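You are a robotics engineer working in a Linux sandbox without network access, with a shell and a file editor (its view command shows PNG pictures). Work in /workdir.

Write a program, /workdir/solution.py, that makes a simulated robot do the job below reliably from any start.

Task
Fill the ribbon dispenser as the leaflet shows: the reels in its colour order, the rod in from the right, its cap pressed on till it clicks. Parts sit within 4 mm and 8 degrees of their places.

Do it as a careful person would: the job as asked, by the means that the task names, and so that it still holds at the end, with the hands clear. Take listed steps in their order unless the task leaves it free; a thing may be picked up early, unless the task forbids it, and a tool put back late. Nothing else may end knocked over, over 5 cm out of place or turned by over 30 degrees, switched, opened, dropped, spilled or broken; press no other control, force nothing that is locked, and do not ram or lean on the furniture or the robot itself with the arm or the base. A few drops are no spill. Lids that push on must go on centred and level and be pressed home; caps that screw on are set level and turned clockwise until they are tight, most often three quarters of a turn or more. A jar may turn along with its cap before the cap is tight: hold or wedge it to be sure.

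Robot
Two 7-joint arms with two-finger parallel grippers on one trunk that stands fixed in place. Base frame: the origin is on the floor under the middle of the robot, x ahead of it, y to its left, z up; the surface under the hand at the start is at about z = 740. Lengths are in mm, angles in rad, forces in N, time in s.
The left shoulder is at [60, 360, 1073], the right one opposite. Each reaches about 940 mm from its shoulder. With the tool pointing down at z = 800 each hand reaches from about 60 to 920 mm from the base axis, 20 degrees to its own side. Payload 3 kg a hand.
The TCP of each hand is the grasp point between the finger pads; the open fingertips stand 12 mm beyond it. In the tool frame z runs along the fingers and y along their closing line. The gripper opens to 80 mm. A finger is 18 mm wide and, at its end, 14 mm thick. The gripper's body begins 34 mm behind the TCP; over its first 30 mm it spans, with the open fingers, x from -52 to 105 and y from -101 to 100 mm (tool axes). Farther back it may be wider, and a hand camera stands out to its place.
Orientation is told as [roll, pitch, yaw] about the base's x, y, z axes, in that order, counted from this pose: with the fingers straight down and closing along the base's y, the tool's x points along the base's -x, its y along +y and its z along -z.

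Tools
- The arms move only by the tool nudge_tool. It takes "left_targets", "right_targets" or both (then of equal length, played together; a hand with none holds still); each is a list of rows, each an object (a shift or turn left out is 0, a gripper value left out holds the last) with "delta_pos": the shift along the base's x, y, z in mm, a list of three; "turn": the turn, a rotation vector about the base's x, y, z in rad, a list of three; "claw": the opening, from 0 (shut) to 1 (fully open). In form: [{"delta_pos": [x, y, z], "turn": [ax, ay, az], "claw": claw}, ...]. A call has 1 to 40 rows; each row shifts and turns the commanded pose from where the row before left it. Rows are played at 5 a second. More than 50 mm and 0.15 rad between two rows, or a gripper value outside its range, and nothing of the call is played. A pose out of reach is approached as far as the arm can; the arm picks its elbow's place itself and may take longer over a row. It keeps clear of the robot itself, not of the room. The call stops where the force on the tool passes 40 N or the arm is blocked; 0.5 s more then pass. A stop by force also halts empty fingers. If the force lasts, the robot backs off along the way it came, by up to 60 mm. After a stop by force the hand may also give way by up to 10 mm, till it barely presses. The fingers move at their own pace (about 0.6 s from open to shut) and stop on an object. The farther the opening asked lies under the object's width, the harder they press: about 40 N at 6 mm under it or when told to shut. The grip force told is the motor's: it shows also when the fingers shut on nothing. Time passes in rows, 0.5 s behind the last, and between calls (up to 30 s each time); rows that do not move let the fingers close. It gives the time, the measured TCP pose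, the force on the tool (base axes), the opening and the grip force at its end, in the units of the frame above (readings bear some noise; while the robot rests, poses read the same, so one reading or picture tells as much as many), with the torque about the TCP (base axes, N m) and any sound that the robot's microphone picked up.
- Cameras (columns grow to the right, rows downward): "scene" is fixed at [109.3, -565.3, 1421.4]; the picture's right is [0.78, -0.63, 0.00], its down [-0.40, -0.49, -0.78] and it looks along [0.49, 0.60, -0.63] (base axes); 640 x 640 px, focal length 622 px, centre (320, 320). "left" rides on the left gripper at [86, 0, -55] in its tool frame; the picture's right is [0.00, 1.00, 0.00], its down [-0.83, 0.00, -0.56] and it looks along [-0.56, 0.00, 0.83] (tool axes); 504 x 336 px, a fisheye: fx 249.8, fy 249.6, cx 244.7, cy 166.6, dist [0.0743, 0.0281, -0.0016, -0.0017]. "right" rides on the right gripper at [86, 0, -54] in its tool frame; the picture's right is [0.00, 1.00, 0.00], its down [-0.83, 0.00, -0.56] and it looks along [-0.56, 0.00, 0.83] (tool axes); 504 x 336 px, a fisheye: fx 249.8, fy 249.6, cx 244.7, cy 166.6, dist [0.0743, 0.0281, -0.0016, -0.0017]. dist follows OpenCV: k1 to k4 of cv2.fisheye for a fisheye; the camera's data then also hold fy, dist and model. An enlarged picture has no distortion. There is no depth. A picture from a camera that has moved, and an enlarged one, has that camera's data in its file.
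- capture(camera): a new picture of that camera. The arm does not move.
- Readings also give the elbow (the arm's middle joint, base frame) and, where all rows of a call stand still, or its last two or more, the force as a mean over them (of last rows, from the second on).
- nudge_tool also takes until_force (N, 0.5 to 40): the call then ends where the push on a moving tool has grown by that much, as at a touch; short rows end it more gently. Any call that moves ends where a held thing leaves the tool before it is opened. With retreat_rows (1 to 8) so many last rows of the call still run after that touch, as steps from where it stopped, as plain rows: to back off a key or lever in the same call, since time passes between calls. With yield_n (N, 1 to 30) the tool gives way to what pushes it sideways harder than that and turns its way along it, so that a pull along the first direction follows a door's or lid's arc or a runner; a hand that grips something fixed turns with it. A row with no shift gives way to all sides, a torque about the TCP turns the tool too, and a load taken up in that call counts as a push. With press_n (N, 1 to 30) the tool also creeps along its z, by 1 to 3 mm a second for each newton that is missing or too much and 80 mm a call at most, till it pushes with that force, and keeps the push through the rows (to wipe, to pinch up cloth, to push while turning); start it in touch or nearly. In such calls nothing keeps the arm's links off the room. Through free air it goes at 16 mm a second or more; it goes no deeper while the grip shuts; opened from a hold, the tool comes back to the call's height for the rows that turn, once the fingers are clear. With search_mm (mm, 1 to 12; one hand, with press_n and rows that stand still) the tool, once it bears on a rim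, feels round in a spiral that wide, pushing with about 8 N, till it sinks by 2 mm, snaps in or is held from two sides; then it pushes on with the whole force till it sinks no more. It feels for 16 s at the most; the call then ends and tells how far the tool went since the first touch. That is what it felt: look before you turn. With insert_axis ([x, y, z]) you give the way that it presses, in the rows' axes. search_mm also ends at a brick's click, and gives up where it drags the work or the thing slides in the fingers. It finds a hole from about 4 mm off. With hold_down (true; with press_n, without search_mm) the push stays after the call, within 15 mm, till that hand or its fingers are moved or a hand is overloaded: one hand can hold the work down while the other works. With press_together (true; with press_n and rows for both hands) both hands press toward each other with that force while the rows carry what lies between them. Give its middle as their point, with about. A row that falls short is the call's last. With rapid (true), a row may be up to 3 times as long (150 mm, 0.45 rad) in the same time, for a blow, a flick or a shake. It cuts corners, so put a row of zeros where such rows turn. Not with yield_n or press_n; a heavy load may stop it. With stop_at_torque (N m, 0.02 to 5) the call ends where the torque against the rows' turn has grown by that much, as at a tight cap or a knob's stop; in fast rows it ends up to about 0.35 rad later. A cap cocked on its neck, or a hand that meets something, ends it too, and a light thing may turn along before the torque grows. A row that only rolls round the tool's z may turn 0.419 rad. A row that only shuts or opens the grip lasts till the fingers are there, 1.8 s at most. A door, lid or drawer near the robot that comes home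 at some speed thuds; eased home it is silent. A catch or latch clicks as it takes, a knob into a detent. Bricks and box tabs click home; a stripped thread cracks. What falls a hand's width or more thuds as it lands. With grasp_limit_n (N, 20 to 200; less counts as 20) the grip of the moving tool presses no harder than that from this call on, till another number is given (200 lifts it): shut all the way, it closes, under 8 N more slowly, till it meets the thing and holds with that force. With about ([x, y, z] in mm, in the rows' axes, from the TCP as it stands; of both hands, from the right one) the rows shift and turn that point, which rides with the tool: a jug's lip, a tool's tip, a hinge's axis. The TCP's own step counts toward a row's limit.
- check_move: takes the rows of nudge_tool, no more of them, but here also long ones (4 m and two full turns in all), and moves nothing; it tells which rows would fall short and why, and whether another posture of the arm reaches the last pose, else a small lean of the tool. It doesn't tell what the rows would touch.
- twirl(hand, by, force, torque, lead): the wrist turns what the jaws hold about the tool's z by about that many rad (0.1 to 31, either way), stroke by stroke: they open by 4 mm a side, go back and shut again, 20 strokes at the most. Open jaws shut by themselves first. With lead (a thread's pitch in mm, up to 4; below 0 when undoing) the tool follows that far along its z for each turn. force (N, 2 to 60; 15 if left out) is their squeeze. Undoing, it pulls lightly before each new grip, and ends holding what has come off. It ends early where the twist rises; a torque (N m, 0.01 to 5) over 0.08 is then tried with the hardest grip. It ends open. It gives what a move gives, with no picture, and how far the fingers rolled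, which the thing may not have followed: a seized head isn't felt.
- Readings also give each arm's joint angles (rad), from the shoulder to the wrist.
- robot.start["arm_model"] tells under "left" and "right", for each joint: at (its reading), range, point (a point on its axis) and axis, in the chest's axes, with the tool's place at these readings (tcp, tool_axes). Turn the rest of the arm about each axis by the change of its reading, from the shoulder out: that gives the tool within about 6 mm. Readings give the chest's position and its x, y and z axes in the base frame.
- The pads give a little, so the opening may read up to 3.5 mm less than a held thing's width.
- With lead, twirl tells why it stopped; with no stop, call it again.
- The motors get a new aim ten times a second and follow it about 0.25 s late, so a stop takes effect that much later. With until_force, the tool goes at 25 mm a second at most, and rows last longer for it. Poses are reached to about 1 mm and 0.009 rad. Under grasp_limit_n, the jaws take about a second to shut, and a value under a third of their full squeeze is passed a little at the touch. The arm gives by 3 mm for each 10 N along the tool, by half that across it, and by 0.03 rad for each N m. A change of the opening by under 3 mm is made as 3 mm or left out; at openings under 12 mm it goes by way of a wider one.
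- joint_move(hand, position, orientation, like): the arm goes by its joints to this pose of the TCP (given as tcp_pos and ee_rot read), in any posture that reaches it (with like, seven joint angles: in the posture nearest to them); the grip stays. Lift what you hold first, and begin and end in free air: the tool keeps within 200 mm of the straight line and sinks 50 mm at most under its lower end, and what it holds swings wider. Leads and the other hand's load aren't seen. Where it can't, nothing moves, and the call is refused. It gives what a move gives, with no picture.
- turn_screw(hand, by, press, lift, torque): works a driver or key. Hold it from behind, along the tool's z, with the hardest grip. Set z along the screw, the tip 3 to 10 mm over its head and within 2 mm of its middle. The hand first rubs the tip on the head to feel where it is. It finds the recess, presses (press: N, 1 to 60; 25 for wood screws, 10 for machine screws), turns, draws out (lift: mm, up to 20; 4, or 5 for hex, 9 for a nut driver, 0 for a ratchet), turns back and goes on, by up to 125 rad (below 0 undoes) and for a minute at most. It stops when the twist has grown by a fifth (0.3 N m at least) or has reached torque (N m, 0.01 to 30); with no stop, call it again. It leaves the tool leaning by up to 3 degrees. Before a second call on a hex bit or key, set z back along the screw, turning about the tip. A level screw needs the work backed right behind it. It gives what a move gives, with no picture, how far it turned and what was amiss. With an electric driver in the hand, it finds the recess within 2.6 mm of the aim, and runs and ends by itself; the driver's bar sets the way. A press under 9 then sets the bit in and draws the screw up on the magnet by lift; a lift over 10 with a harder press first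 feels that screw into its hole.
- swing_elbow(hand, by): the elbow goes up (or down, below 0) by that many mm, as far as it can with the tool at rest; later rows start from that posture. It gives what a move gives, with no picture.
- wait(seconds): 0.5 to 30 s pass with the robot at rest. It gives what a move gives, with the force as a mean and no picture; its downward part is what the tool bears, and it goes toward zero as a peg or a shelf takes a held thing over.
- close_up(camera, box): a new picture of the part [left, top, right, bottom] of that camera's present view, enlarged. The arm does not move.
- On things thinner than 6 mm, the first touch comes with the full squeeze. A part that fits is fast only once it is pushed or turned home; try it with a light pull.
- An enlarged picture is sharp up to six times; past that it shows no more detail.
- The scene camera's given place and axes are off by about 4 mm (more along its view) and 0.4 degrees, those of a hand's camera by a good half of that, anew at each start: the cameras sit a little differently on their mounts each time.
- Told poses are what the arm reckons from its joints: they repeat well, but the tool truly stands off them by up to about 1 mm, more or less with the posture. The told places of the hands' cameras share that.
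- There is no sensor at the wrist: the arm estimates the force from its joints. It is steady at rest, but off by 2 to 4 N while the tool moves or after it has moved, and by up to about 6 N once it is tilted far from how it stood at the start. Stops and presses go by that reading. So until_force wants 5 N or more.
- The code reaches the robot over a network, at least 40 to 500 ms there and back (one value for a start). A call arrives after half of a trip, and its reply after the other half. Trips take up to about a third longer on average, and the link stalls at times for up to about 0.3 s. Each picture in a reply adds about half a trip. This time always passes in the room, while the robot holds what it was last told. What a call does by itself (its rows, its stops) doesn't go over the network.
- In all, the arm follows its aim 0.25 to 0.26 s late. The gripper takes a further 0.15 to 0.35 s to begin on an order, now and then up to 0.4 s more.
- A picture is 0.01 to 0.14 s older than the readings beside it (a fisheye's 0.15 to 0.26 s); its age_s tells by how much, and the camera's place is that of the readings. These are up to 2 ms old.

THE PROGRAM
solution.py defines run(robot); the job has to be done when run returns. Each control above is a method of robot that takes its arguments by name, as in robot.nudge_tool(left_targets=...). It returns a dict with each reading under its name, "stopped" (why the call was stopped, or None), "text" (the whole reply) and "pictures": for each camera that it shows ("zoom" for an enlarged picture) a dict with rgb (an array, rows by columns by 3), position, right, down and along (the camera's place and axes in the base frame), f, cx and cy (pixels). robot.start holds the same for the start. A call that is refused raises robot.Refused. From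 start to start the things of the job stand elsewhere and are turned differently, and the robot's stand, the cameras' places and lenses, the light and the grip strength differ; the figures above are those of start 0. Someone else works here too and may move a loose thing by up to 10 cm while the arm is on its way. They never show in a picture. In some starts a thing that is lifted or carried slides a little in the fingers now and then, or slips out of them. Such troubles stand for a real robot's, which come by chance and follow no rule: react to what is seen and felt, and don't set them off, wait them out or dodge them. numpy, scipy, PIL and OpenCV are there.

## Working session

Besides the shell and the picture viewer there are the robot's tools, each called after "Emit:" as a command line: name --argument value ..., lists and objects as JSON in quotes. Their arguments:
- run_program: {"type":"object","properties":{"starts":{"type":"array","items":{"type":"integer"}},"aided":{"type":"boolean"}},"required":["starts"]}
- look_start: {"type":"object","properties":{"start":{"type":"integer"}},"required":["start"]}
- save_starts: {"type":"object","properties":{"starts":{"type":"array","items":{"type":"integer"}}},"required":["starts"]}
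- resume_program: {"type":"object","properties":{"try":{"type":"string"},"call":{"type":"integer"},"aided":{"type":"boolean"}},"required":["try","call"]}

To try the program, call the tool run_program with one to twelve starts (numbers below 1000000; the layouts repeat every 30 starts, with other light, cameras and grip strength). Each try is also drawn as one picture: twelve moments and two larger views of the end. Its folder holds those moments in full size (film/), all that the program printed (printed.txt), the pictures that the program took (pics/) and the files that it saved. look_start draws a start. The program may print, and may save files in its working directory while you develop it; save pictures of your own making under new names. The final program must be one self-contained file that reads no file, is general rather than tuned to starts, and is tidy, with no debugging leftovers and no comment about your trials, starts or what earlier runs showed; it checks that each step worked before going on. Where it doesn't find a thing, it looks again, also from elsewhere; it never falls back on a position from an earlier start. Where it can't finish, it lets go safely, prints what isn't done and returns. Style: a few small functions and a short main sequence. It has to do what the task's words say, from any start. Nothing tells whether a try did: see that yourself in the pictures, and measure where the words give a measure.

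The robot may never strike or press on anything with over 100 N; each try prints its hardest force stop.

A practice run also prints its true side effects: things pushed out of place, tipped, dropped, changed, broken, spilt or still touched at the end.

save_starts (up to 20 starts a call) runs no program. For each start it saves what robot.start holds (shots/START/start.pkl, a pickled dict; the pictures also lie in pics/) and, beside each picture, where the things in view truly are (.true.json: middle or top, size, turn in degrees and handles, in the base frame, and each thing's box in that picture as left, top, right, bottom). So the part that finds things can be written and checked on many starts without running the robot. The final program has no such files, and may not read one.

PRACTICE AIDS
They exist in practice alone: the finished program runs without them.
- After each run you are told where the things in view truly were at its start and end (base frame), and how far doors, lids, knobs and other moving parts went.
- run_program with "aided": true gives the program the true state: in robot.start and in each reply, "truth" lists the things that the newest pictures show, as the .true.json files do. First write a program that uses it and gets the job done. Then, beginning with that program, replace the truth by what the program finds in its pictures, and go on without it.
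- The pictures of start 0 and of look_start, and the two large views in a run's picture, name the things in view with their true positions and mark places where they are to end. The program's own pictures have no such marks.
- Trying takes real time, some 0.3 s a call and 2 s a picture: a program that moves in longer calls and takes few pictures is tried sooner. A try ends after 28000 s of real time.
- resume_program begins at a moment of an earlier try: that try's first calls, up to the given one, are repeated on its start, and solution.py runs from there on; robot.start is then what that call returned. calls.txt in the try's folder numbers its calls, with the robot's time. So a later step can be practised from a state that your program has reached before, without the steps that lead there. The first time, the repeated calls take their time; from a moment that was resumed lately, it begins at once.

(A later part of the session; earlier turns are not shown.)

View /workdir/v/m.png

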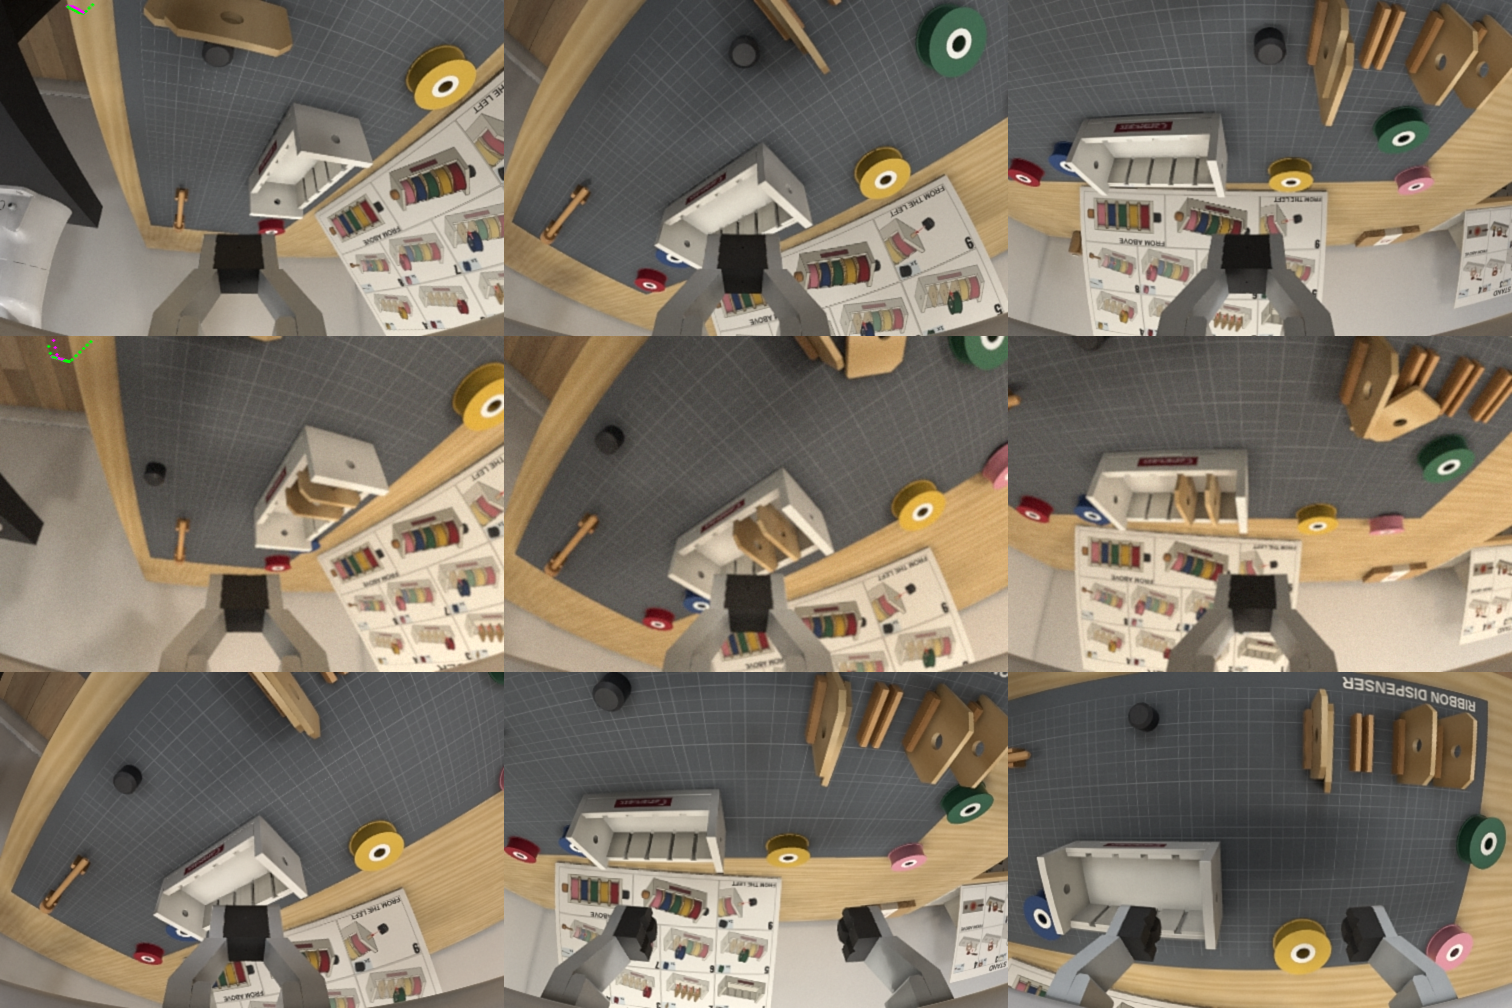

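```bash
cd /workdir && ls && cat build.sh && cat src/conf.py && wc -l src/*.py && cat src/p1.py
```

```text
build.sh
c1.py
d1.py
dev.py
e1.py
e2.py
e3.py
ed.py
final.py
g1.py
g2.py
g3.py
lay.py
lay2.py
lib0.py
mats.pkl
mont.py
mounts.pkl
ov.py
pics
runs
shots
solution.py
src
start0
t1.py
t10.py
t11.py
t12.py
t13.py
t14.py
t15.py
t16.py
t17.py
t18.py
t19.py
t2.py
t20.py
t3.py
t4.py
t5.py
t6.py
t7.py
t8.py
t9.py
v
vt.py
w1.py
w2.py
x1.npy
#!/bin/bash
cd /workdir
cat src/p1.py src/p2.py src/p3.py src/p4.py src/p5.py > final.py
if [ "$1" = final ]; then cp final.py solution.py; else cat final.py src/conf.py src/shim.py > solution.py; fi
python -c "import ast;ast.parse(open('solution.py').read())"; wc -l final.py

INJECT = {'divider': .45}; STOP = 'reel'; QUICK = True
    2 src/conf.py
  188 src/p1.py
  280 src/p2.py
  112 src/p3.py
  296 src/p4.py
  316 src/p5.py
  107 src/shim.py
 1301 total
"""Fills the ribbon dispenser: dividers, reels in the leaflet's order, rod, cap.

Lengths are in mm and angles in degrees; a pose is a 4 x 4 matrix in the base frame.
Things are found by fitting their edges to the pictures of the hands' cameras.
"""
from contextlib import suppress
from itertools import chain, islice, permutations, product

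import cv2
import numpy as np
from numpy.linalg import inv, norm
from scipy.ndimage import gaussian_filter1d, grey_dilation, map_coordinates
from scipy.optimize import least_squares
from scipy.spatial import ConvexHull
from scipy.spatial.transform import Rotation


# ---------------------------------------------------------------- geometry

def frame(x=0, y=0, z=0, yaw=0, tilt=0, roll=0):
    pose = np.eye(4)
    pose[:3, :3] = Rotation.from_euler('xyz', [roll, tilt, yaw], degrees=True).as_matrix()
    pose[:3, 3] = x, y, z
    return pose


def figures(pose):
    """The six numbers from which frame makes this pose."""
    turns = np.arctan2(pose[1, 0], pose[0, 0]), -np.arcsin(np.clip(pose[2, 0], -1, 1)), np.arctan2(*pose[2, 1:3])
    return np.r_[pose[:3, 3], np.degrees(turns)]


def steps(start, end, pace):
    """Poses on the way from start to end, at most pace mm and a sixth as many degrees apart."""
    a, b = figures(start), figures(end)
    count = 1 + int(max(norm(b[:3] - a[:3]), 6 * norm(b[3:] - a[3:])) / pace)
    return [frame(*values) for values in np.linspace(a, b, count + 1)[1:]]


def carried(pose, points):
    return np.asarray(points, float) @ pose[:3, :3].T + pose[:3, 3]


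def unit(vectors):
    return vectors / (norm(vectors, axis=-1, keepdims=True) + 1e-9)


def nudged(pose, step, axes=np.eye(3)):
    """The pose shifted by step[:3] and turned about its origin by step[3:], in these axes."""
    result = pose.copy()
    result[:3, 3] += axes @ step[:3]
    if len(step) > 3:
        result[:3, :3] = Rotation.from_rotvec(axes @ step[3:], degrees=True).as_matrix() @ pose[:3, :3]
    return result


def aligned(pose, axis):
    """The pose turned the shortest way so that its y axis lies along this one."""
    normal = np.cross(pose[:3, 1], axis)
    return nudged(pose, np.r_[0, 0, 0, unit(normal) * np.degrees(np.arctan2(norm(normal), pose[:3, 1] @ axis))])


def levelled(pose):
    """The pose with its y axis made exactly upright or level, if it nearly is."""
    axis = unit(pose[:3, 1] * ((0, 0, 1) if abs(pose[2, 1]) > .7 else (1, 1, 0)))
    return aligned(pose, axis) if axis @ pose[:3, 1] > .99 else pose


def block(xs, ys, zs):
    return np.array(list(product(xs, ys, zs)), float)


def lathed(*profile):
    """Corners of a round piece about the y axis, from (y, radius) pairs."""
    turns = np.radians(np.arange(0, 360, 10))
    return np.array([(1.003 * r * np.cos(t), y, 1.003 * r * np.sin(t)) for y, r in profile for t in turns])


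def ring(y, radius, facing, z=0):
    """Edge points of a hole or a printed circle on a face that looks along y."""
    turns = np.radians(np.arange(0, 360, 20))
    normal = (0, facing, 0)
    return [((radius * np.cos(t), y, z + radius * np.sin(t)), (-radius * np.sin(t) / 3, 0, radius * np.cos(t) / 3),
             normal, normal) for t in turns]


class Shape:
    """A union of convex pieces, with points along its edges and the two face normals at each."""

    def __init__(self, pieces, rings=(), spacing=4, least=1, grain=3):
        hulls = [ConvexHull(corners) for corners in pieces]
        self.planes = [np.unique(hull.equations.round(5), axis=0) for hull in hulls]
        rows = list(rings)
        for index, hull in enumerate(hulls):
            others = self.planes[:index] + self.planes[index + 1:]
            rows += [row for row in self.edges(hull, spacing, least)
                     if not any((p[:, :3] @ row[0] + p[:, 3]).max() < .05 for p in others)]
        self.points, self.strokes, self.first, self.second = np.array(rows, float).transpose(1, 0, 2)
        self.sharp = (self.first * self.second).sum(1) < .85
        self.sharp[:len(rings)] = True
        self.pieces, self.corners, self.grain = pieces, np.vstack(pieces), grain
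        self.middle = (self.corners.min(0) + self.corners.max(0)) / 2
        self.radius = norm(self.corners - self.middle, axis=1).max()

    @staticmethod
    def edges(hull, spacing, least):
        for i, neighbours in enumerate(hull.neighbors):
            for j in neighbours[neighbours > i]:
                first, second = hull.equations[[i, j], :3]
                if first @ second < .9999:
                    a, b = hull.points[np.intersect1d(hull.simplices[i], hull.simplices[j])]
                    count = max(least, round(norm(b - a) / spacing))
                    for k in range(count):
                        yield a + (b - a) * (k + .5) / count, (b - a) / count, first, second

    def distance(self, points):
        """How far points (in the shape's frame) are outside it; below 0 inside."""
        return np.min([(points @ p[:, :3].T + p[:, 3]).max(-1) for p in self.planes], axis=0)

    def hides(self, points, eye, margin):
        """Which points the shape, grown by margin, hides from the eye (all in its frame)."""
        hidden = np.zeros(len(points), bool)
        for planes in self.planes:
            start = points @ planes[:, :3].T + planes[:, 3] - margin
            slope = (eye - points) @ planes[:, :3].T + 1e-9
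            enter = np.where(slope < 0, -start / slope, 0).max(1)
            hidden |= np.maximum(enter, 0) < np.where(slope > 0, -start / slope, 1).min(1)
        return hidden

    def seen_from(self, eye):
        """Indices of the edge points that show from the eye, and which of them are outline."""
        rays = eye - self.points
        first, second = (self.first * rays).sum(1) > 0, (self.second * rays).sum(1) > 0
        shown = np.flatnonzero((first != second) | (first & second & self.sharp))
        shown = shown[~self.hides(self.points[shown], eye, -.1)]
        return shown, (first != second)[shown]


def apart(shape, pose, other):
    """How far the shape at one pose sticks out of itself at the other."""
    return shape.distance(carried(inv(other) @ pose, shape.corners)).max()


def clear(bodies, others, margin):
    """Whether all (shape, pose) pairs of one list keep this far from those of the other."""
    for (a, here), (b, there) in product(bodies, others):
        between = inv(there) @ here
        if b.distance(carried(between, a.middle)) < a.radius + margin and min(
                b.distance(carried(between, a.points)).min(), a.distance(carried(inv(between), b.points)).min()) < margin:
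            return False
    return True


# ---------------------------------------------------------------- the kit and the hand
# Each part's y axis is the rod's direction when it sits in the box, whose origin is under its floor.

TABLE_HEIGHT, MAT_HEIGHT = 740, 748
SLOTS = 41.25, 13.75, -13.75, -41.25
BAYS = 55, 27.5, 0, -27.5, -55
WALL, AXLE = 75.1, 34

BOX = Shape([block((-37, 37), (s * (WALL - 8), s * WALL), (0, 54)) for s in (1, -1)]
            + [block(xs, (8 - WALL, WALL - 8), (0, z)) for xs, z in (((-37, -29), 26), ((-29, 29), 6), ((29, 37), 42))],
            [row for s in (1, -1) for row in ring(s * WALL, 5, s, AXLE) + ring(s * (WALL - 8), 5, -s, AXLE)], 6, grain=5)
DIVIDER = Shape([np.vstack([block((-x, x), (-2, 2), (z,)) for x, z in ((30.5, -23.5), (32, -22), (32, 14.7), (24, 23.5))])],
                ring(2, 6, 1, 4.5) + ring(-2, 6, -1, 4.5), least=5)
REEL = Shape([lathed((-10, 28), (-8.5, 28)), lathed((-8.5, 26.3), (8.5, 26.3)), lathed((8.5, 28), (10, 28))],
             [row for s in (1, -1) for r in (6.8, 12) for row in ring(10 * s, r, s)])
ROD = Shape([lathed((-9, 8), (-6, 11), (7, 11), (9, 9)), lathed((9, 4), (167, 4), (171, 2))], spacing=6)
CAP = Shape([lathed((-9, 11), (6, 11), (9, 8))], ring(-9, 4, -1))
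RAILS = Shape([block((-25, 25), (-7, 7), (-23.5, -11.5))])
STANDS = Shape([block((-9, 9), (y - 4, y + 4), (-16, 1)) for y in (24, 145)])
LEAN = frame(tilt=31)
LEAFLET = Shape([np.vstack([carried(LEAN, block((0,), (-210, 210), (3, 312))), block((185,), (-200, 200), (0,))])],
                spacing=12, grain=9)
BANDS = [carried(LEAN, block((0,), np.arange(-3, 4) - 85 - 20.7 * k, np.arange(40, 65, 3))) for k in range(5)]

# A hand's frame has its origin at the TCP; with the fingers straight down its axes are the base's.
FINGERS = [Shape([np.vstack([block((-9, 9), (0, 14 * s), (-12, 8)), block((-11, 11), (4 * s, 27 * s), (34,))])])
           for s in (1, -1)]
PALM = Shape([np.vstack([block((-15, 15), (-102, 102), (34,)), block((-30, 30), (-102, 102), (100,))])], spacing=10)
WRIST = Shape([block((28, 50.5), (-14, 14), (41.5, 90)), block((-105, -68), (-16, 16), (50, 90)),
               block((-55, 55), (-75, 75), (100, 240))], spacing=10)


def hand_bodies(hand, gap):
    """The shapes of a hand with their poses; its own camera sees all but the last."""
    return [(FINGERS[0], hand @ frame(y=gap / 2)), (FINGERS[1], hand @ frame(y=-gap / 2)), (PALM, hand), (WRIST, hand)]
```

```bash
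cd /workdir && cat src/p2.py
```

```text
# ---------------------------------------------------------------- pictures

# Hue and its range, then the ranges of saturation and brightness, all relative to the grey mat.
TINTS = {'red': (-4, 14, .52, 1, .3, 9), 'yellow': (46, 8, .5, 1, .8, 9), 'green': (141, 35, .22, 1, .1, 9),
         'blue': (221, 22, .33, 1, .1, 9), 'pink': (-12, 24, .16, .5, .9, 9), 'wood': (32, 10, .24, .85, .6, 9),
         'white': (0, 180, 0, .27, 1.05, 9), 'black': (0, 180, 0, .35, 0, .75), 'grey': (0, 180, 0, .2, .5, 1.7)}
COLOURS = 'red', 'yellow', 'green', 'blue', 'pink'
SIDES = np.array([np.cos(np.arange(8) * np.pi / 4), np.sin(np.arange(8) * np.pi / 4)])


def tinted(colours, name):
    """How well white-balanced colours fit a tint, from 0 to 1."""
    hue, spread, pale, rich, dark, bright = TINTS[name]
    row = np.float32(np.append(colours, (0, 0, 0))).reshape(1, -1, 3)
    h, s, v = cv2.cvtColor(row, cv2.COLOR_RGB2HSV)[0, :-1].T
    misfit = [(abs((h - hue + 180) % 360 - 180) - spread) / 6, (pale - s) / .08, (s - rich) / .08,
              (dark - v) / .3, (v - bright) / .3]
    return (1 - np.clip(np.max(misfit, axis=0), 0, 1)).reshape(np.shape(colours)[:-1])


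def filled(inner, outer, name):
    """How well the colours just inside an outline fit a tint; glossy black shows best against those outside."""
    if name == 'black':
        return np.clip((1 - inner.mean(-1) / (outer.mean(-1) + .01)) / .25, 0, 1)
    return tinted(inner, name)


class View:
    """A picture with its camera's pose, the bodies of the hand that took it, and the mat's colour."""

    def __init__(self, picture, mount=np.eye(4), grey=100, bodies=()):
        self.lens, self.bodies = picture, list(bodies)
        self.told = np.eye(4)
        self.told[:3] = np.column_stack([picture[key] for key in ('right', 'down', 'along', 'position')])
        self.told[:3, :3] = Rotation.from_matrix(self.told[:3, :3]).as_matrix()
        self.camera = self.told @ mount
        self.eye = self.camera[:3, 3]
        self.image = cv2.GaussianBlur(np.float32(picture['rgb'] / grey), (0, 0), .6)

    def pixels(self, points):
        lens, local = self.lens, (points - self.eye) @ self.camera[:3, :3]
        flat = local[..., :2] / np.maximum(local[..., 2:], 1)
        if lens.get('model') == 'fisheye':
            radius = norm(flat, axis=-1, keepdims=True) + 1e-9
            theta = np.arctan(radius)
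            flat = flat * theta * np.polyval([*lens['dist'][::-1], 1], theta ** 2) / radius
        return flat * (lens['f'], lens.get('fy', lens['f'])) + (lens['cx'] - .5, lens['cy'] - .5)

    def inside(self, pixels, border=3):
        return ((pixels > border) & (pixels < np.subtract(self.image.shape[1::-1], border + 1))).all(-1)

    def colours(self, pixels):
        count = pixels.size // 2
        rows = np.resize(np.float32(pixels), (count // 256 + 1, 256, 2))
        colours = cv2.remap(self.image, rows, None, cv2.INTER_LINEAR, borderMode=cv2.BORDER_REPLICATE)
        return colours.reshape(-1, 3)[:count].reshape(*pixels.shape[:-1], 3)

    def shows(self, points, bodies=()):
        """Which points are in the picture and hidden neither by the hand nor by these bodies."""
        shown = self.inside(self.pixels(points))
        for shape, pose in [*self.bodies, *bodies]:
            back = inv(pose)
            shown[shown] = ~shape.hides(carried(back, points[shown]), carried(back, self.eye), 1)
        return shown

    def free_of(self, bodies):
        """A map of the picture that is 0 at its border, on the hand and on these bodies, else 1."""
        free = np.pad(np.ones(np.subtract(self.image.shape[:2], 4), np.uint8), 2)
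        for shape, pose in [*self.bodies, *bodies]:
            for corners in shape.pieces:
                points = carried(pose, corners)
                points = points[(points - self.eye) @ self.camera[:3, 2] > 10]
                if len(points):
                    cv2.fillConvexPoly(free, cv2.convexHull(np.int32(self.pixels(points))), 0)
        return cv2.erode(free, np.ones((3, 3)))


class Edges:
    """The edge points of a shape at a pose that a view shows, with their normals in the picture."""

    def __init__(self, view, shape, tint, pose, bodies=(), sketch=False):
        index, outline = shape.seen_from(carried(inv(pose), view.eye))
        if sketch:
            shown = outline & (np.cumsum(outline) % (1 + outline.sum() // 48) == 0)
        else:
            shown = view.shows(carried(pose, shape.points[index]), bodies)
        index, self.outline, self.share = index[shown], outline[shown], shown.sum() / max(len(shown), 1)
        self.view, self.tint, self.local = view, tint, shape.points[index]
        self.usable = self.outline.sum() >= 8
        points = carried(pose, self.local)
        self.pixels = view.pixels(points)
        strokes = view.pixels(points + .1 * shape.strokes[index] @ pose[:3, :3].T) - self.pixels
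        self.along, self.lengths = unit(strokes), norm(strokes, axis=1) + 1e-6
        outward = view.pixels(points + .1 * (shape.first + shape.second)[index] @ pose[:3, :3].T) - self.pixels
        normals = self.along[:, ::-1] * (1, -1)
        self.normals = normals * np.where((normals * outward).sum(1) < 0, -1, 1)[:, None]
        self.scale = view.lens['f'] / norm(carried(pose, shape.middle) - view.eye)
        self.side = max(2, round(shape.grain * self.scale / 4))

    def scan(self, reach):
        """Every half pixel along each normal: the offset, the colour's slope and how like the shape's edge it is."""
        offsets = np.arange(-np.ceil(reach) - self.side, np.ceil(reach) + self.side + .1, .5)
        line = self.pixels[:, None] + offsets[:, None] * self.normals[:, None]
        colours = np.mean([self.view.colours(line + k * self.along[:, None]) for k in (-1.5, 0, 1.5)], axis=0)
        slope = norm(gaussian_filter1d(colours, 1.4, axis=1, order=1, mode='nearest'), axis=2)
        peaks = (slope >= np.roll(slope, 1, 1)) & (slope > np.roll(slope, -1, 1)) & (abs(offsets) <= reach)
        inner, outer = np.roll(colours, 2 * self.side, 1), np.roll(colours, -2 * self.side, 1)
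        contrast = np.minimum(10 * slope, norm(inner - outer, axis=2)) / (colours.mean(2) + .3)
        fill = np.where(self.outline[:, None], .4 + .6 * filled(inner, outer, self.tint), .8)
        return offsets, slope, peaks * fill * contrast / (contrast + .12)

    def match(self, reach):
        """Pairs each point with the likeliest edge of the picture within reach pixels."""
        offsets, slope, likeness = self.scan(reach)
        rows, best = np.arange(len(slope)), np.argmax(likeness * np.exp(-(offsets / reach) ** 2), axis=1)
        before, here, after = (slope[rows, best + k] for k in (-1, 0, 1))
        self.offset = offsets[best] + np.clip((after - before) / np.maximum(2 * here - before - after, 1e-6), -1, 1) / 4
        self.found, self.strength = self.pixels + self.offset[:, None] * self.normals, likeness[rows, best]
        return self

    def misfit(self, pose):
        return ((self.view.pixels(carried(pose, self.local)) - self.pixels) * self.normals).sum(1)

    def slopes(self, pose, axes):
        """How many pixels each point moves along its normal for each of the pose's six steps."""
        return np.array([self.misfit(nudged(pose, step, axes)) - self.misfit(pose) for step in np.eye(6) * .01]) / .01

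    def quality(self):
        """From 0 to 1: how many points lie on an edge of the picture, with the tint inside the outline."""
        if not self.usable:
            return 0
        tolerance = max(.8, .3 * self.scale)
        self.match(2 * tolerance)
        support = np.minimum(self.strength / np.where(self.outline, .6, .35), 1) * np.exp(-.5 * (self.offset / tolerance) ** 2)
        inner, outer = (self.view.colours((self.pixels + k * self.side * self.normals)[self.outline]) for k in (-1.5, 1.5))
        return self.all_round(support) * (filled(inner, outer, self.tint).mean() * min(1, 3 * self.share)) ** .5

    def all_round(self, values):
        """A mean of the points' values that is low unless they are good on every side of the shape."""
        sides = np.maximum(self.normals @ SIDES, 0) ** 4 * self.lengths[:, None] / self.lengths.sum()
        return np.exp(np.log((values @ sides + .002) / (sides.sum(0) + .005)).mean(-1))


def rough_step(edges, pose, spread, axes):
    """Searches the whole spread about the pose for the step that lays most points on edges."""
    slopes, random = edges.slopes(pose, axes), np.random.default_rng(0)
    sway = norm(slopes.T * spread, axis=1).mean()
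    offsets, _, likeness = edges.scan(4 * sway + 2)
    steps = np.zeros((1, 6))
    for width in 1, .5, .25, .12, .06:
        blur = max(1, .3 * sway * width)
        near = np.exp(-.5 * (np.arange(-6 * blur, 6 * blur + 1) / 2 / blur) ** 2)
        field = grey_dilation(likeness, structure=near[None] - 1)
        steps = np.vstack([steps, random.choice(steps, 1200) + random.normal(size=(1200, 6)) * spread * width])
        columns = np.clip((steps @ slopes - offsets[0]) * 2 + .5, 0, len(offsets) - 1).astype(int)
        scores = field[np.arange(len(field)), columns].mean(1) - .004 * np.square(steps / spread).sum(1)
        steps = steps[np.argsort(-scores)[:40]]
    return steps[0]


def refine(view, shape, tint, pose, spread, bodies=(), axes=np.eye(3)):
    """Fits a shape's edges to the view, within about spread of pose; gives the pose and its quality."""
    edges, prior = Edges(view, shape, tint, pose, bodies), np.diag(1 / np.square(spread))
    if not edges.usable:
        return pose, 0
    step = rough_step(edges, pose, np.array(spread), axes)
    for mm in 2.5, 1.5, 1, .7:
        here = nudged(pose, step, axes)
        edges = Edges(view, shape, tint, here, bodies)
        if not edges.usable:
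            return pose, 0
        reach, slopes, change = max(1.5, mm * edges.scale), edges.slopes(here, axes), np.zeros(6)
        edges.match(reach)
        for _ in range(4):
            weighted = slopes * edges.strength ** 2 / (1 + (3 * (change @ slopes - edges.offset) / reach) ** 2)
            weighted *= 300 / len(edges.offset)
            change = np.linalg.solve(weighted @ slopes.T + prior, weighted @ edges.offset - prior @ step)
        step = step + change
    pose = nudged(pose, step, axes)
    return pose, Edges(view, shape, tint, pose, bodies).quality()


def looked_up(free, pixels):
    return free[tuple(np.clip(np.int32(pixels[..., 1 - k] + .5), 0, free.shape[k] - 1) for k in (0, 1))] > 0


def outline_scores(view, free, shape, tint, pose, shifts):
    """For each shift of the pose, how well the tint fills the shape's outline and ends there."""
    edges = Edges(view, shape, tint, pose, sketch=True)
    pixels = view.pixels(shifts[:, None] + carried(pose, edges.local))
    across = edges.normals * shape.grain * edges.scale * .9
    inner, outer = view.colours(pixels - across), view.colours(pixels + across)
    contrast = np.clip(norm(inner - outer, axis=2) / (norm(inner + outer, axis=2) + .3) / .18, 0, 1)
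    return edges.all_round(np.where(looked_up(free, pixels), filled(inner, outer, tint) * contrast, .2))


def distinct(shape, poses, grains):
    """The first six poses of a shape that differ by so many of its grains."""
    kept = []
    for pose in poses:
        if len(kept) < 6 and all(apart(shape, pose, other) > grains * shape.grain for other in kept):
            kept.append(pose)
    return kept


def guesses(view, free, shape, tint, rest, spots):
    """The likeliest poses of a shape on one of the spots, in a rest given as roll, height and range of yaw."""
    (roll, height, span), square, found = rest, block((-1, 0, 1), (-1, 0, 1), (0,)), []
    places, rim = spots + (0, 0, height), .47 * np.ptp(shape.corners, axis=0) * (span <= 60 and not roll)
    around = view.pixels(places[:, None] + np.vstack([square * min(15, shape.radius / 3), square * rim]))
    places = places[(looked_up(free, around) * tinted(view.colours(around), tint)).sum(1) > 1.5]
    cells = np.unique(places[:, :2] // (20 * shape.grain), axis=0, return_inverse=True)[1].ravel()
    yaws = np.linspace(-span / 2, span / 2, 1 + 2 * int(span * shape.radius / shape.grain / 240))
    for cell, yaw in product(np.unique(cells), yaws):
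        middle = places[cells == cell].mean(0)
        pose, shifts = frame(*middle, yaw, roll=roll) @ frame(*-shape.middle), places[cells == cell] - middle
        scores = outline_scores(view, free, shape, tint, pose, shifts)
        found += [(scores[k], pose, shifts[k]) for k in np.flatnonzero(scores > max(.2, .7 * scores.max()))]
    found.sort(key=lambda item: -item[0])
    return distinct(shape, [nudged(pose, shift) for _, pose, shift in found[:300]], 2.5)


def carved(views, bodies, tint, grid):
    """For each point of the grid, how well it has the tint in all views that show it; below 0 within the bodies."""
    fill = np.min([np.where(view.shows(grid, bodies), tinted(view.colours(view.pixels(grid)), tint), 2)
                   for view in views], axis=0)
    fill[fill > 1] = .5
    for shape, pose in bodies:
        fill[shape.distance(carried(inv(pose), grid)) < -1.5] = -1
    return fill


def tumbles(views, bodies, shape, tint, near):
    """The likeliest poses, turned any way, at which a shape near a point fills the space that has its tint."""
    corner, counts, random = np.r_[near[:2] - 110, MAT_HEIGHT], (74, 74, 32), np.random.default_rng(0)
    cells = block(*map(range, counts))
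    fill = carved(views, bodies, tint, corner + 3 * cells)
    rim = np.flatnonzero((shape.first * shape.second).sum(1) < .85)
    rim = rim[::1 + len(rim) // 70]
    probes = np.vstack([shape.points[rim] - shape.middle + mm * unit(shape.first + shape.second)[rim] for mm in (-2.5, 6)])

    def scores(states):
        points = Rotation.from_rotvec(states[:, 3:], degrees=True).as_matrix() @ probes.T + states[:, :3, None]
        inner, outer = np.hsplit(map_coordinates(fill.reshape(counts), points.swapaxes(0, 1) / 3, order=1), 2)
        return inner.mean(1) - .7 * np.maximum(outer, 0).mean(1)

    states = np.c_[3 * random.choice(cells[np.argsort(-fill)[:max(100, (fill > .6).sum())]], 30000),
                   Rotation.random(30000, random).as_rotvec(degrees=True)]
    for width, count in zip(np.geomspace(6, .7, 40), np.geomspace(400, 60, 40).astype(int)):
        states = states[np.argsort(-scores(states))[:count]]
        tries = states + random.normal(size=(20, count, 6)) * width * (1, 1, 1, 2, 2, 2) * (np.arange(20) > 0)[:, None, None]
        states = tries[scores(tries.reshape(-1, 6)).reshape(20, -1).argmax(0), np.arange(count)]
    return distinct(shape, [nudged(frame(*corner), state) @ frame(*-shape.middle) for state in states], 1.5)


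def mount_from(sightings):
    """The camera's pose on its mount under which the box stands still and level in all (view, box pose) pairs."""
    start = frame(*sightings[0][1][:2, 3], MAT_HEIGHT, figures(sightings[0][1])[3])

    def misfits(step):
        mount, box = nudged(np.eye(4), step[:6]), nudged(start, step[6:])
        errors = [inv(box) @ view.told @ mount @ inv(view.camera) @ seen for view, seen in sightings]
        return np.concatenate([step / (3, 3, 4, .3, .3, .3, 99, 99, .5, .1, .1, 99)] + [
            np.r_[e[:3, 3] / .4, Rotation.from_matrix(e[:3, :3]).as_rotvec(degrees=True) / .2] for e in errors])
    return nudged(np.eye(4), least_squares(misfits, np.zeros(12), loss='soft_l1').x[:6])


def mat_in(views):
    """The space over the mat: a column on the rectangle round the largest grey patch at its height."""
    grid = block(np.arange(150, 1050, 5), np.arange(-650, 650, 5), (MAT_HEIGHT,))
    shown = np.array([view.shows(grid) for view in views])
    grey = shown * np.array([tinted(view.colours(view.pixels(grid)), 'grey') for view in views])
    mask = np.uint8(grey.sum(0) > .6 * shown.sum(0)).reshape(180, -1)
    mask = cv2.morphologyEx(cv2.morphologyEx(mask, cv2.MORPH_OPEN, np.ones((5, 5))), cv2.MORPH_CLOSE, np.ones((1, 27)))
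    labels = cv2.connectedComponents(mask)[1].ravel()
    patch = grid[labels == np.bincount(labels[labels > 0]).argmax()]
    corners = cv2.boxPoints(cv2.minAreaRect(np.float32(patch[:, :2])))
    return Shape([np.array([(x, y, z) for x, y in corners for z in (0, 2000)])], spacing=2000)
```

```bash
cd /workdir && cat src/p3.py
```

```text
# ---------------------------------------------------------------- the arms

class Mishap(Exception):
    """A step went otherwise than planned."""


STILL = {'delta_pos': [0, 0, 0]}


class Arm:
    """One arm with its gripper and camera, and the part that it holds."""

    def __init__(self, robot, name, side):
        self.robot, self.name, self.side = robot, name, side
        self.mount, self.grey, self.held, self.held_gap, self.clicked = np.eye(4), 100, None, 0, False
        self.home = frame(520, 400 * side, 1020)
        self.read(robot.start)
        self.first_view, self.first_pose = View(robot.start['pictures'][name]), self.pose

    def read(self, reply):
        self.pose = frame(*reply[self.name + '_tcp_pos'], *np.degrees(reply[self.name + '_ee_rot'][::-1]))
        self.gap, self.force = reply[self.name + '_finger_gap'], np.array(reply[self.name + '_contact_force'])
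        self.twist = reply[self.name + '_joint angles'][2]
        self.clicked |= any(sound in reply.get('text', '') for sound in ('snap', 'click'))
        if self.held and self.gap < max(1.5, self.held_gap - 8):
            part, self.held = self.held, None
            part.place(part.pose, known=False)
            raise Mishap(f'the {part.name} slipped from the fingers')

    def strain(self, hand):
        """How awkward a pose of the hand is for this arm; infinite if it is out of its range or off its side."""
        (yaw, tilt, roll), wrist = figures(hand)[3:], carried(hand, (0, 0, 210))
        reach = norm(wrist - (60, 360 * self.side, 1073))
        inward = self.side * (self.home[1, 3] - np.array([hand[1, 3], wrist[1]]))
        if not (340 < reach < 800 and -135 < yaw * self.side < 110 and -45 < tilt < 70 and abs(roll) < 38
                and -110 < inward.min() and inward.max() < 530):
            return np.inf
        return ((reach - 560) / 170) ** 4 + (yaw / 60) ** 2 + (tilt / 40) ** 2 + (roll / 5) ** 2

    def rows(self, poses, pace):
        """Rows that lead through the poses, with a short rest at each."""
        rows, last = [], self.pose
        for end in poses:
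            for pose in steps(last, end, pace):
                turn = Rotation.from_matrix(pose[:3, :3] @ last[:3, :3].T).as_rotvec()
                rows.append({'delta_pos': (pose - last)[:3, 3].tolist(), 'turn': turn.tolist()})
                last = pose
            rows.append(STILL)
        return rows

    def reaches(self, *poses):
        reply = self.robot.check_move(**{self.name + '_targets': self.rows(poses, 150)})
        return not reply.get(self.name + ' hand would fall short')

    def play(self, rows, **options):
        for first in range(0, len(rows), 40):
            reply = self.robot.nudge_tool(**{self.name + '_targets': rows[first:first + 40]}, **options)
            self.read(reply)
            if reply['stopped']:
                break
        return reply

    def move(self, *poses, pace=35):
        stopped = self.play(self.rows(poses, pace) + [STILL])['stopped']
        if stopped or apart(FINGERS[0], self.pose, poses[-1]) > 6:
            raise Mishap(stopped or f'the {self.name} hand fell short')

    def go_home(self):
        """Rises and swings home joint by joint, which also brings a strayed elbow back over the shoulder."""
        self.move(frame(z=max(0, self.home[2, 3] - self.pose[2, 3])) @ self.pose)
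        self.read(self.robot.joint_move(hand=self.name, position=self.home[:3, 3].tolist(), orientation=[0, 0, 0],
                                        like=[0, 0, 0, 2.3, 0, .9, 0]))

    def aim(self, hand, point=(0, 0, 0)):
        """Makes a short move that brings a point of the hand's frame exactly to its place."""
        self.move(hand, pace=10)
        for _ in range(3):
            error = carried(hand, point) - carried(self.pose, point)
            if norm(error) < .5:
                break
            self.move(nudged(self.pose, .7 * error))

    def feel(self, hand, pace, force=8):
        """Moves slowly to a pose, or up to a touch; tells how far is left."""
        reply = self.play(self.rows([hand], pace), until_force=force)
        return norm((hand - self.pose)[:3, 3]) if reply['stopped'] else 0

    def open(self, gap):
        self.play([{'claw': gap / 80}, STILL, STILL])

    def look(self, points=None):
        """The camera's whole view, or a close-up of these points."""
        if points is None:
            picture = self.robot.capture(camera=self.name)['pictures'][self.name]
        else:
            size = np.array(self.first_view.image.shape[1::-1])
            pixels = np.clip(self.pixels(points), 0, size)
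            half = np.clip(.6 * np.ptp(pixels, axis=0).max() + 12, 42, size.min() / 2)
            middle = np.clip((pixels.min(0) + pixels.max(0)) / 2, half, size - half)
            box = [round(value) for value in (*(middle - half), *(middle + half))]
            picture = self.robot.close_up(camera=self.name, box=box)['pictures']['zoom']
        return View(picture, self.mount, self.grey, hand_bodies(self.pose, self.gap)[:-1])

    def pixels(self, points):
        return self.first_view.pixels(carried(self.first_pose @ inv(self.pose), points))

    def sees(self, point):
        """Whether a point is near the camera and well inside its view."""
        return (norm(point - self.pose[:3, 3]) < 150
                and (abs(self.pixels(point) - (250, 150)) < (130, 110)).all())
```

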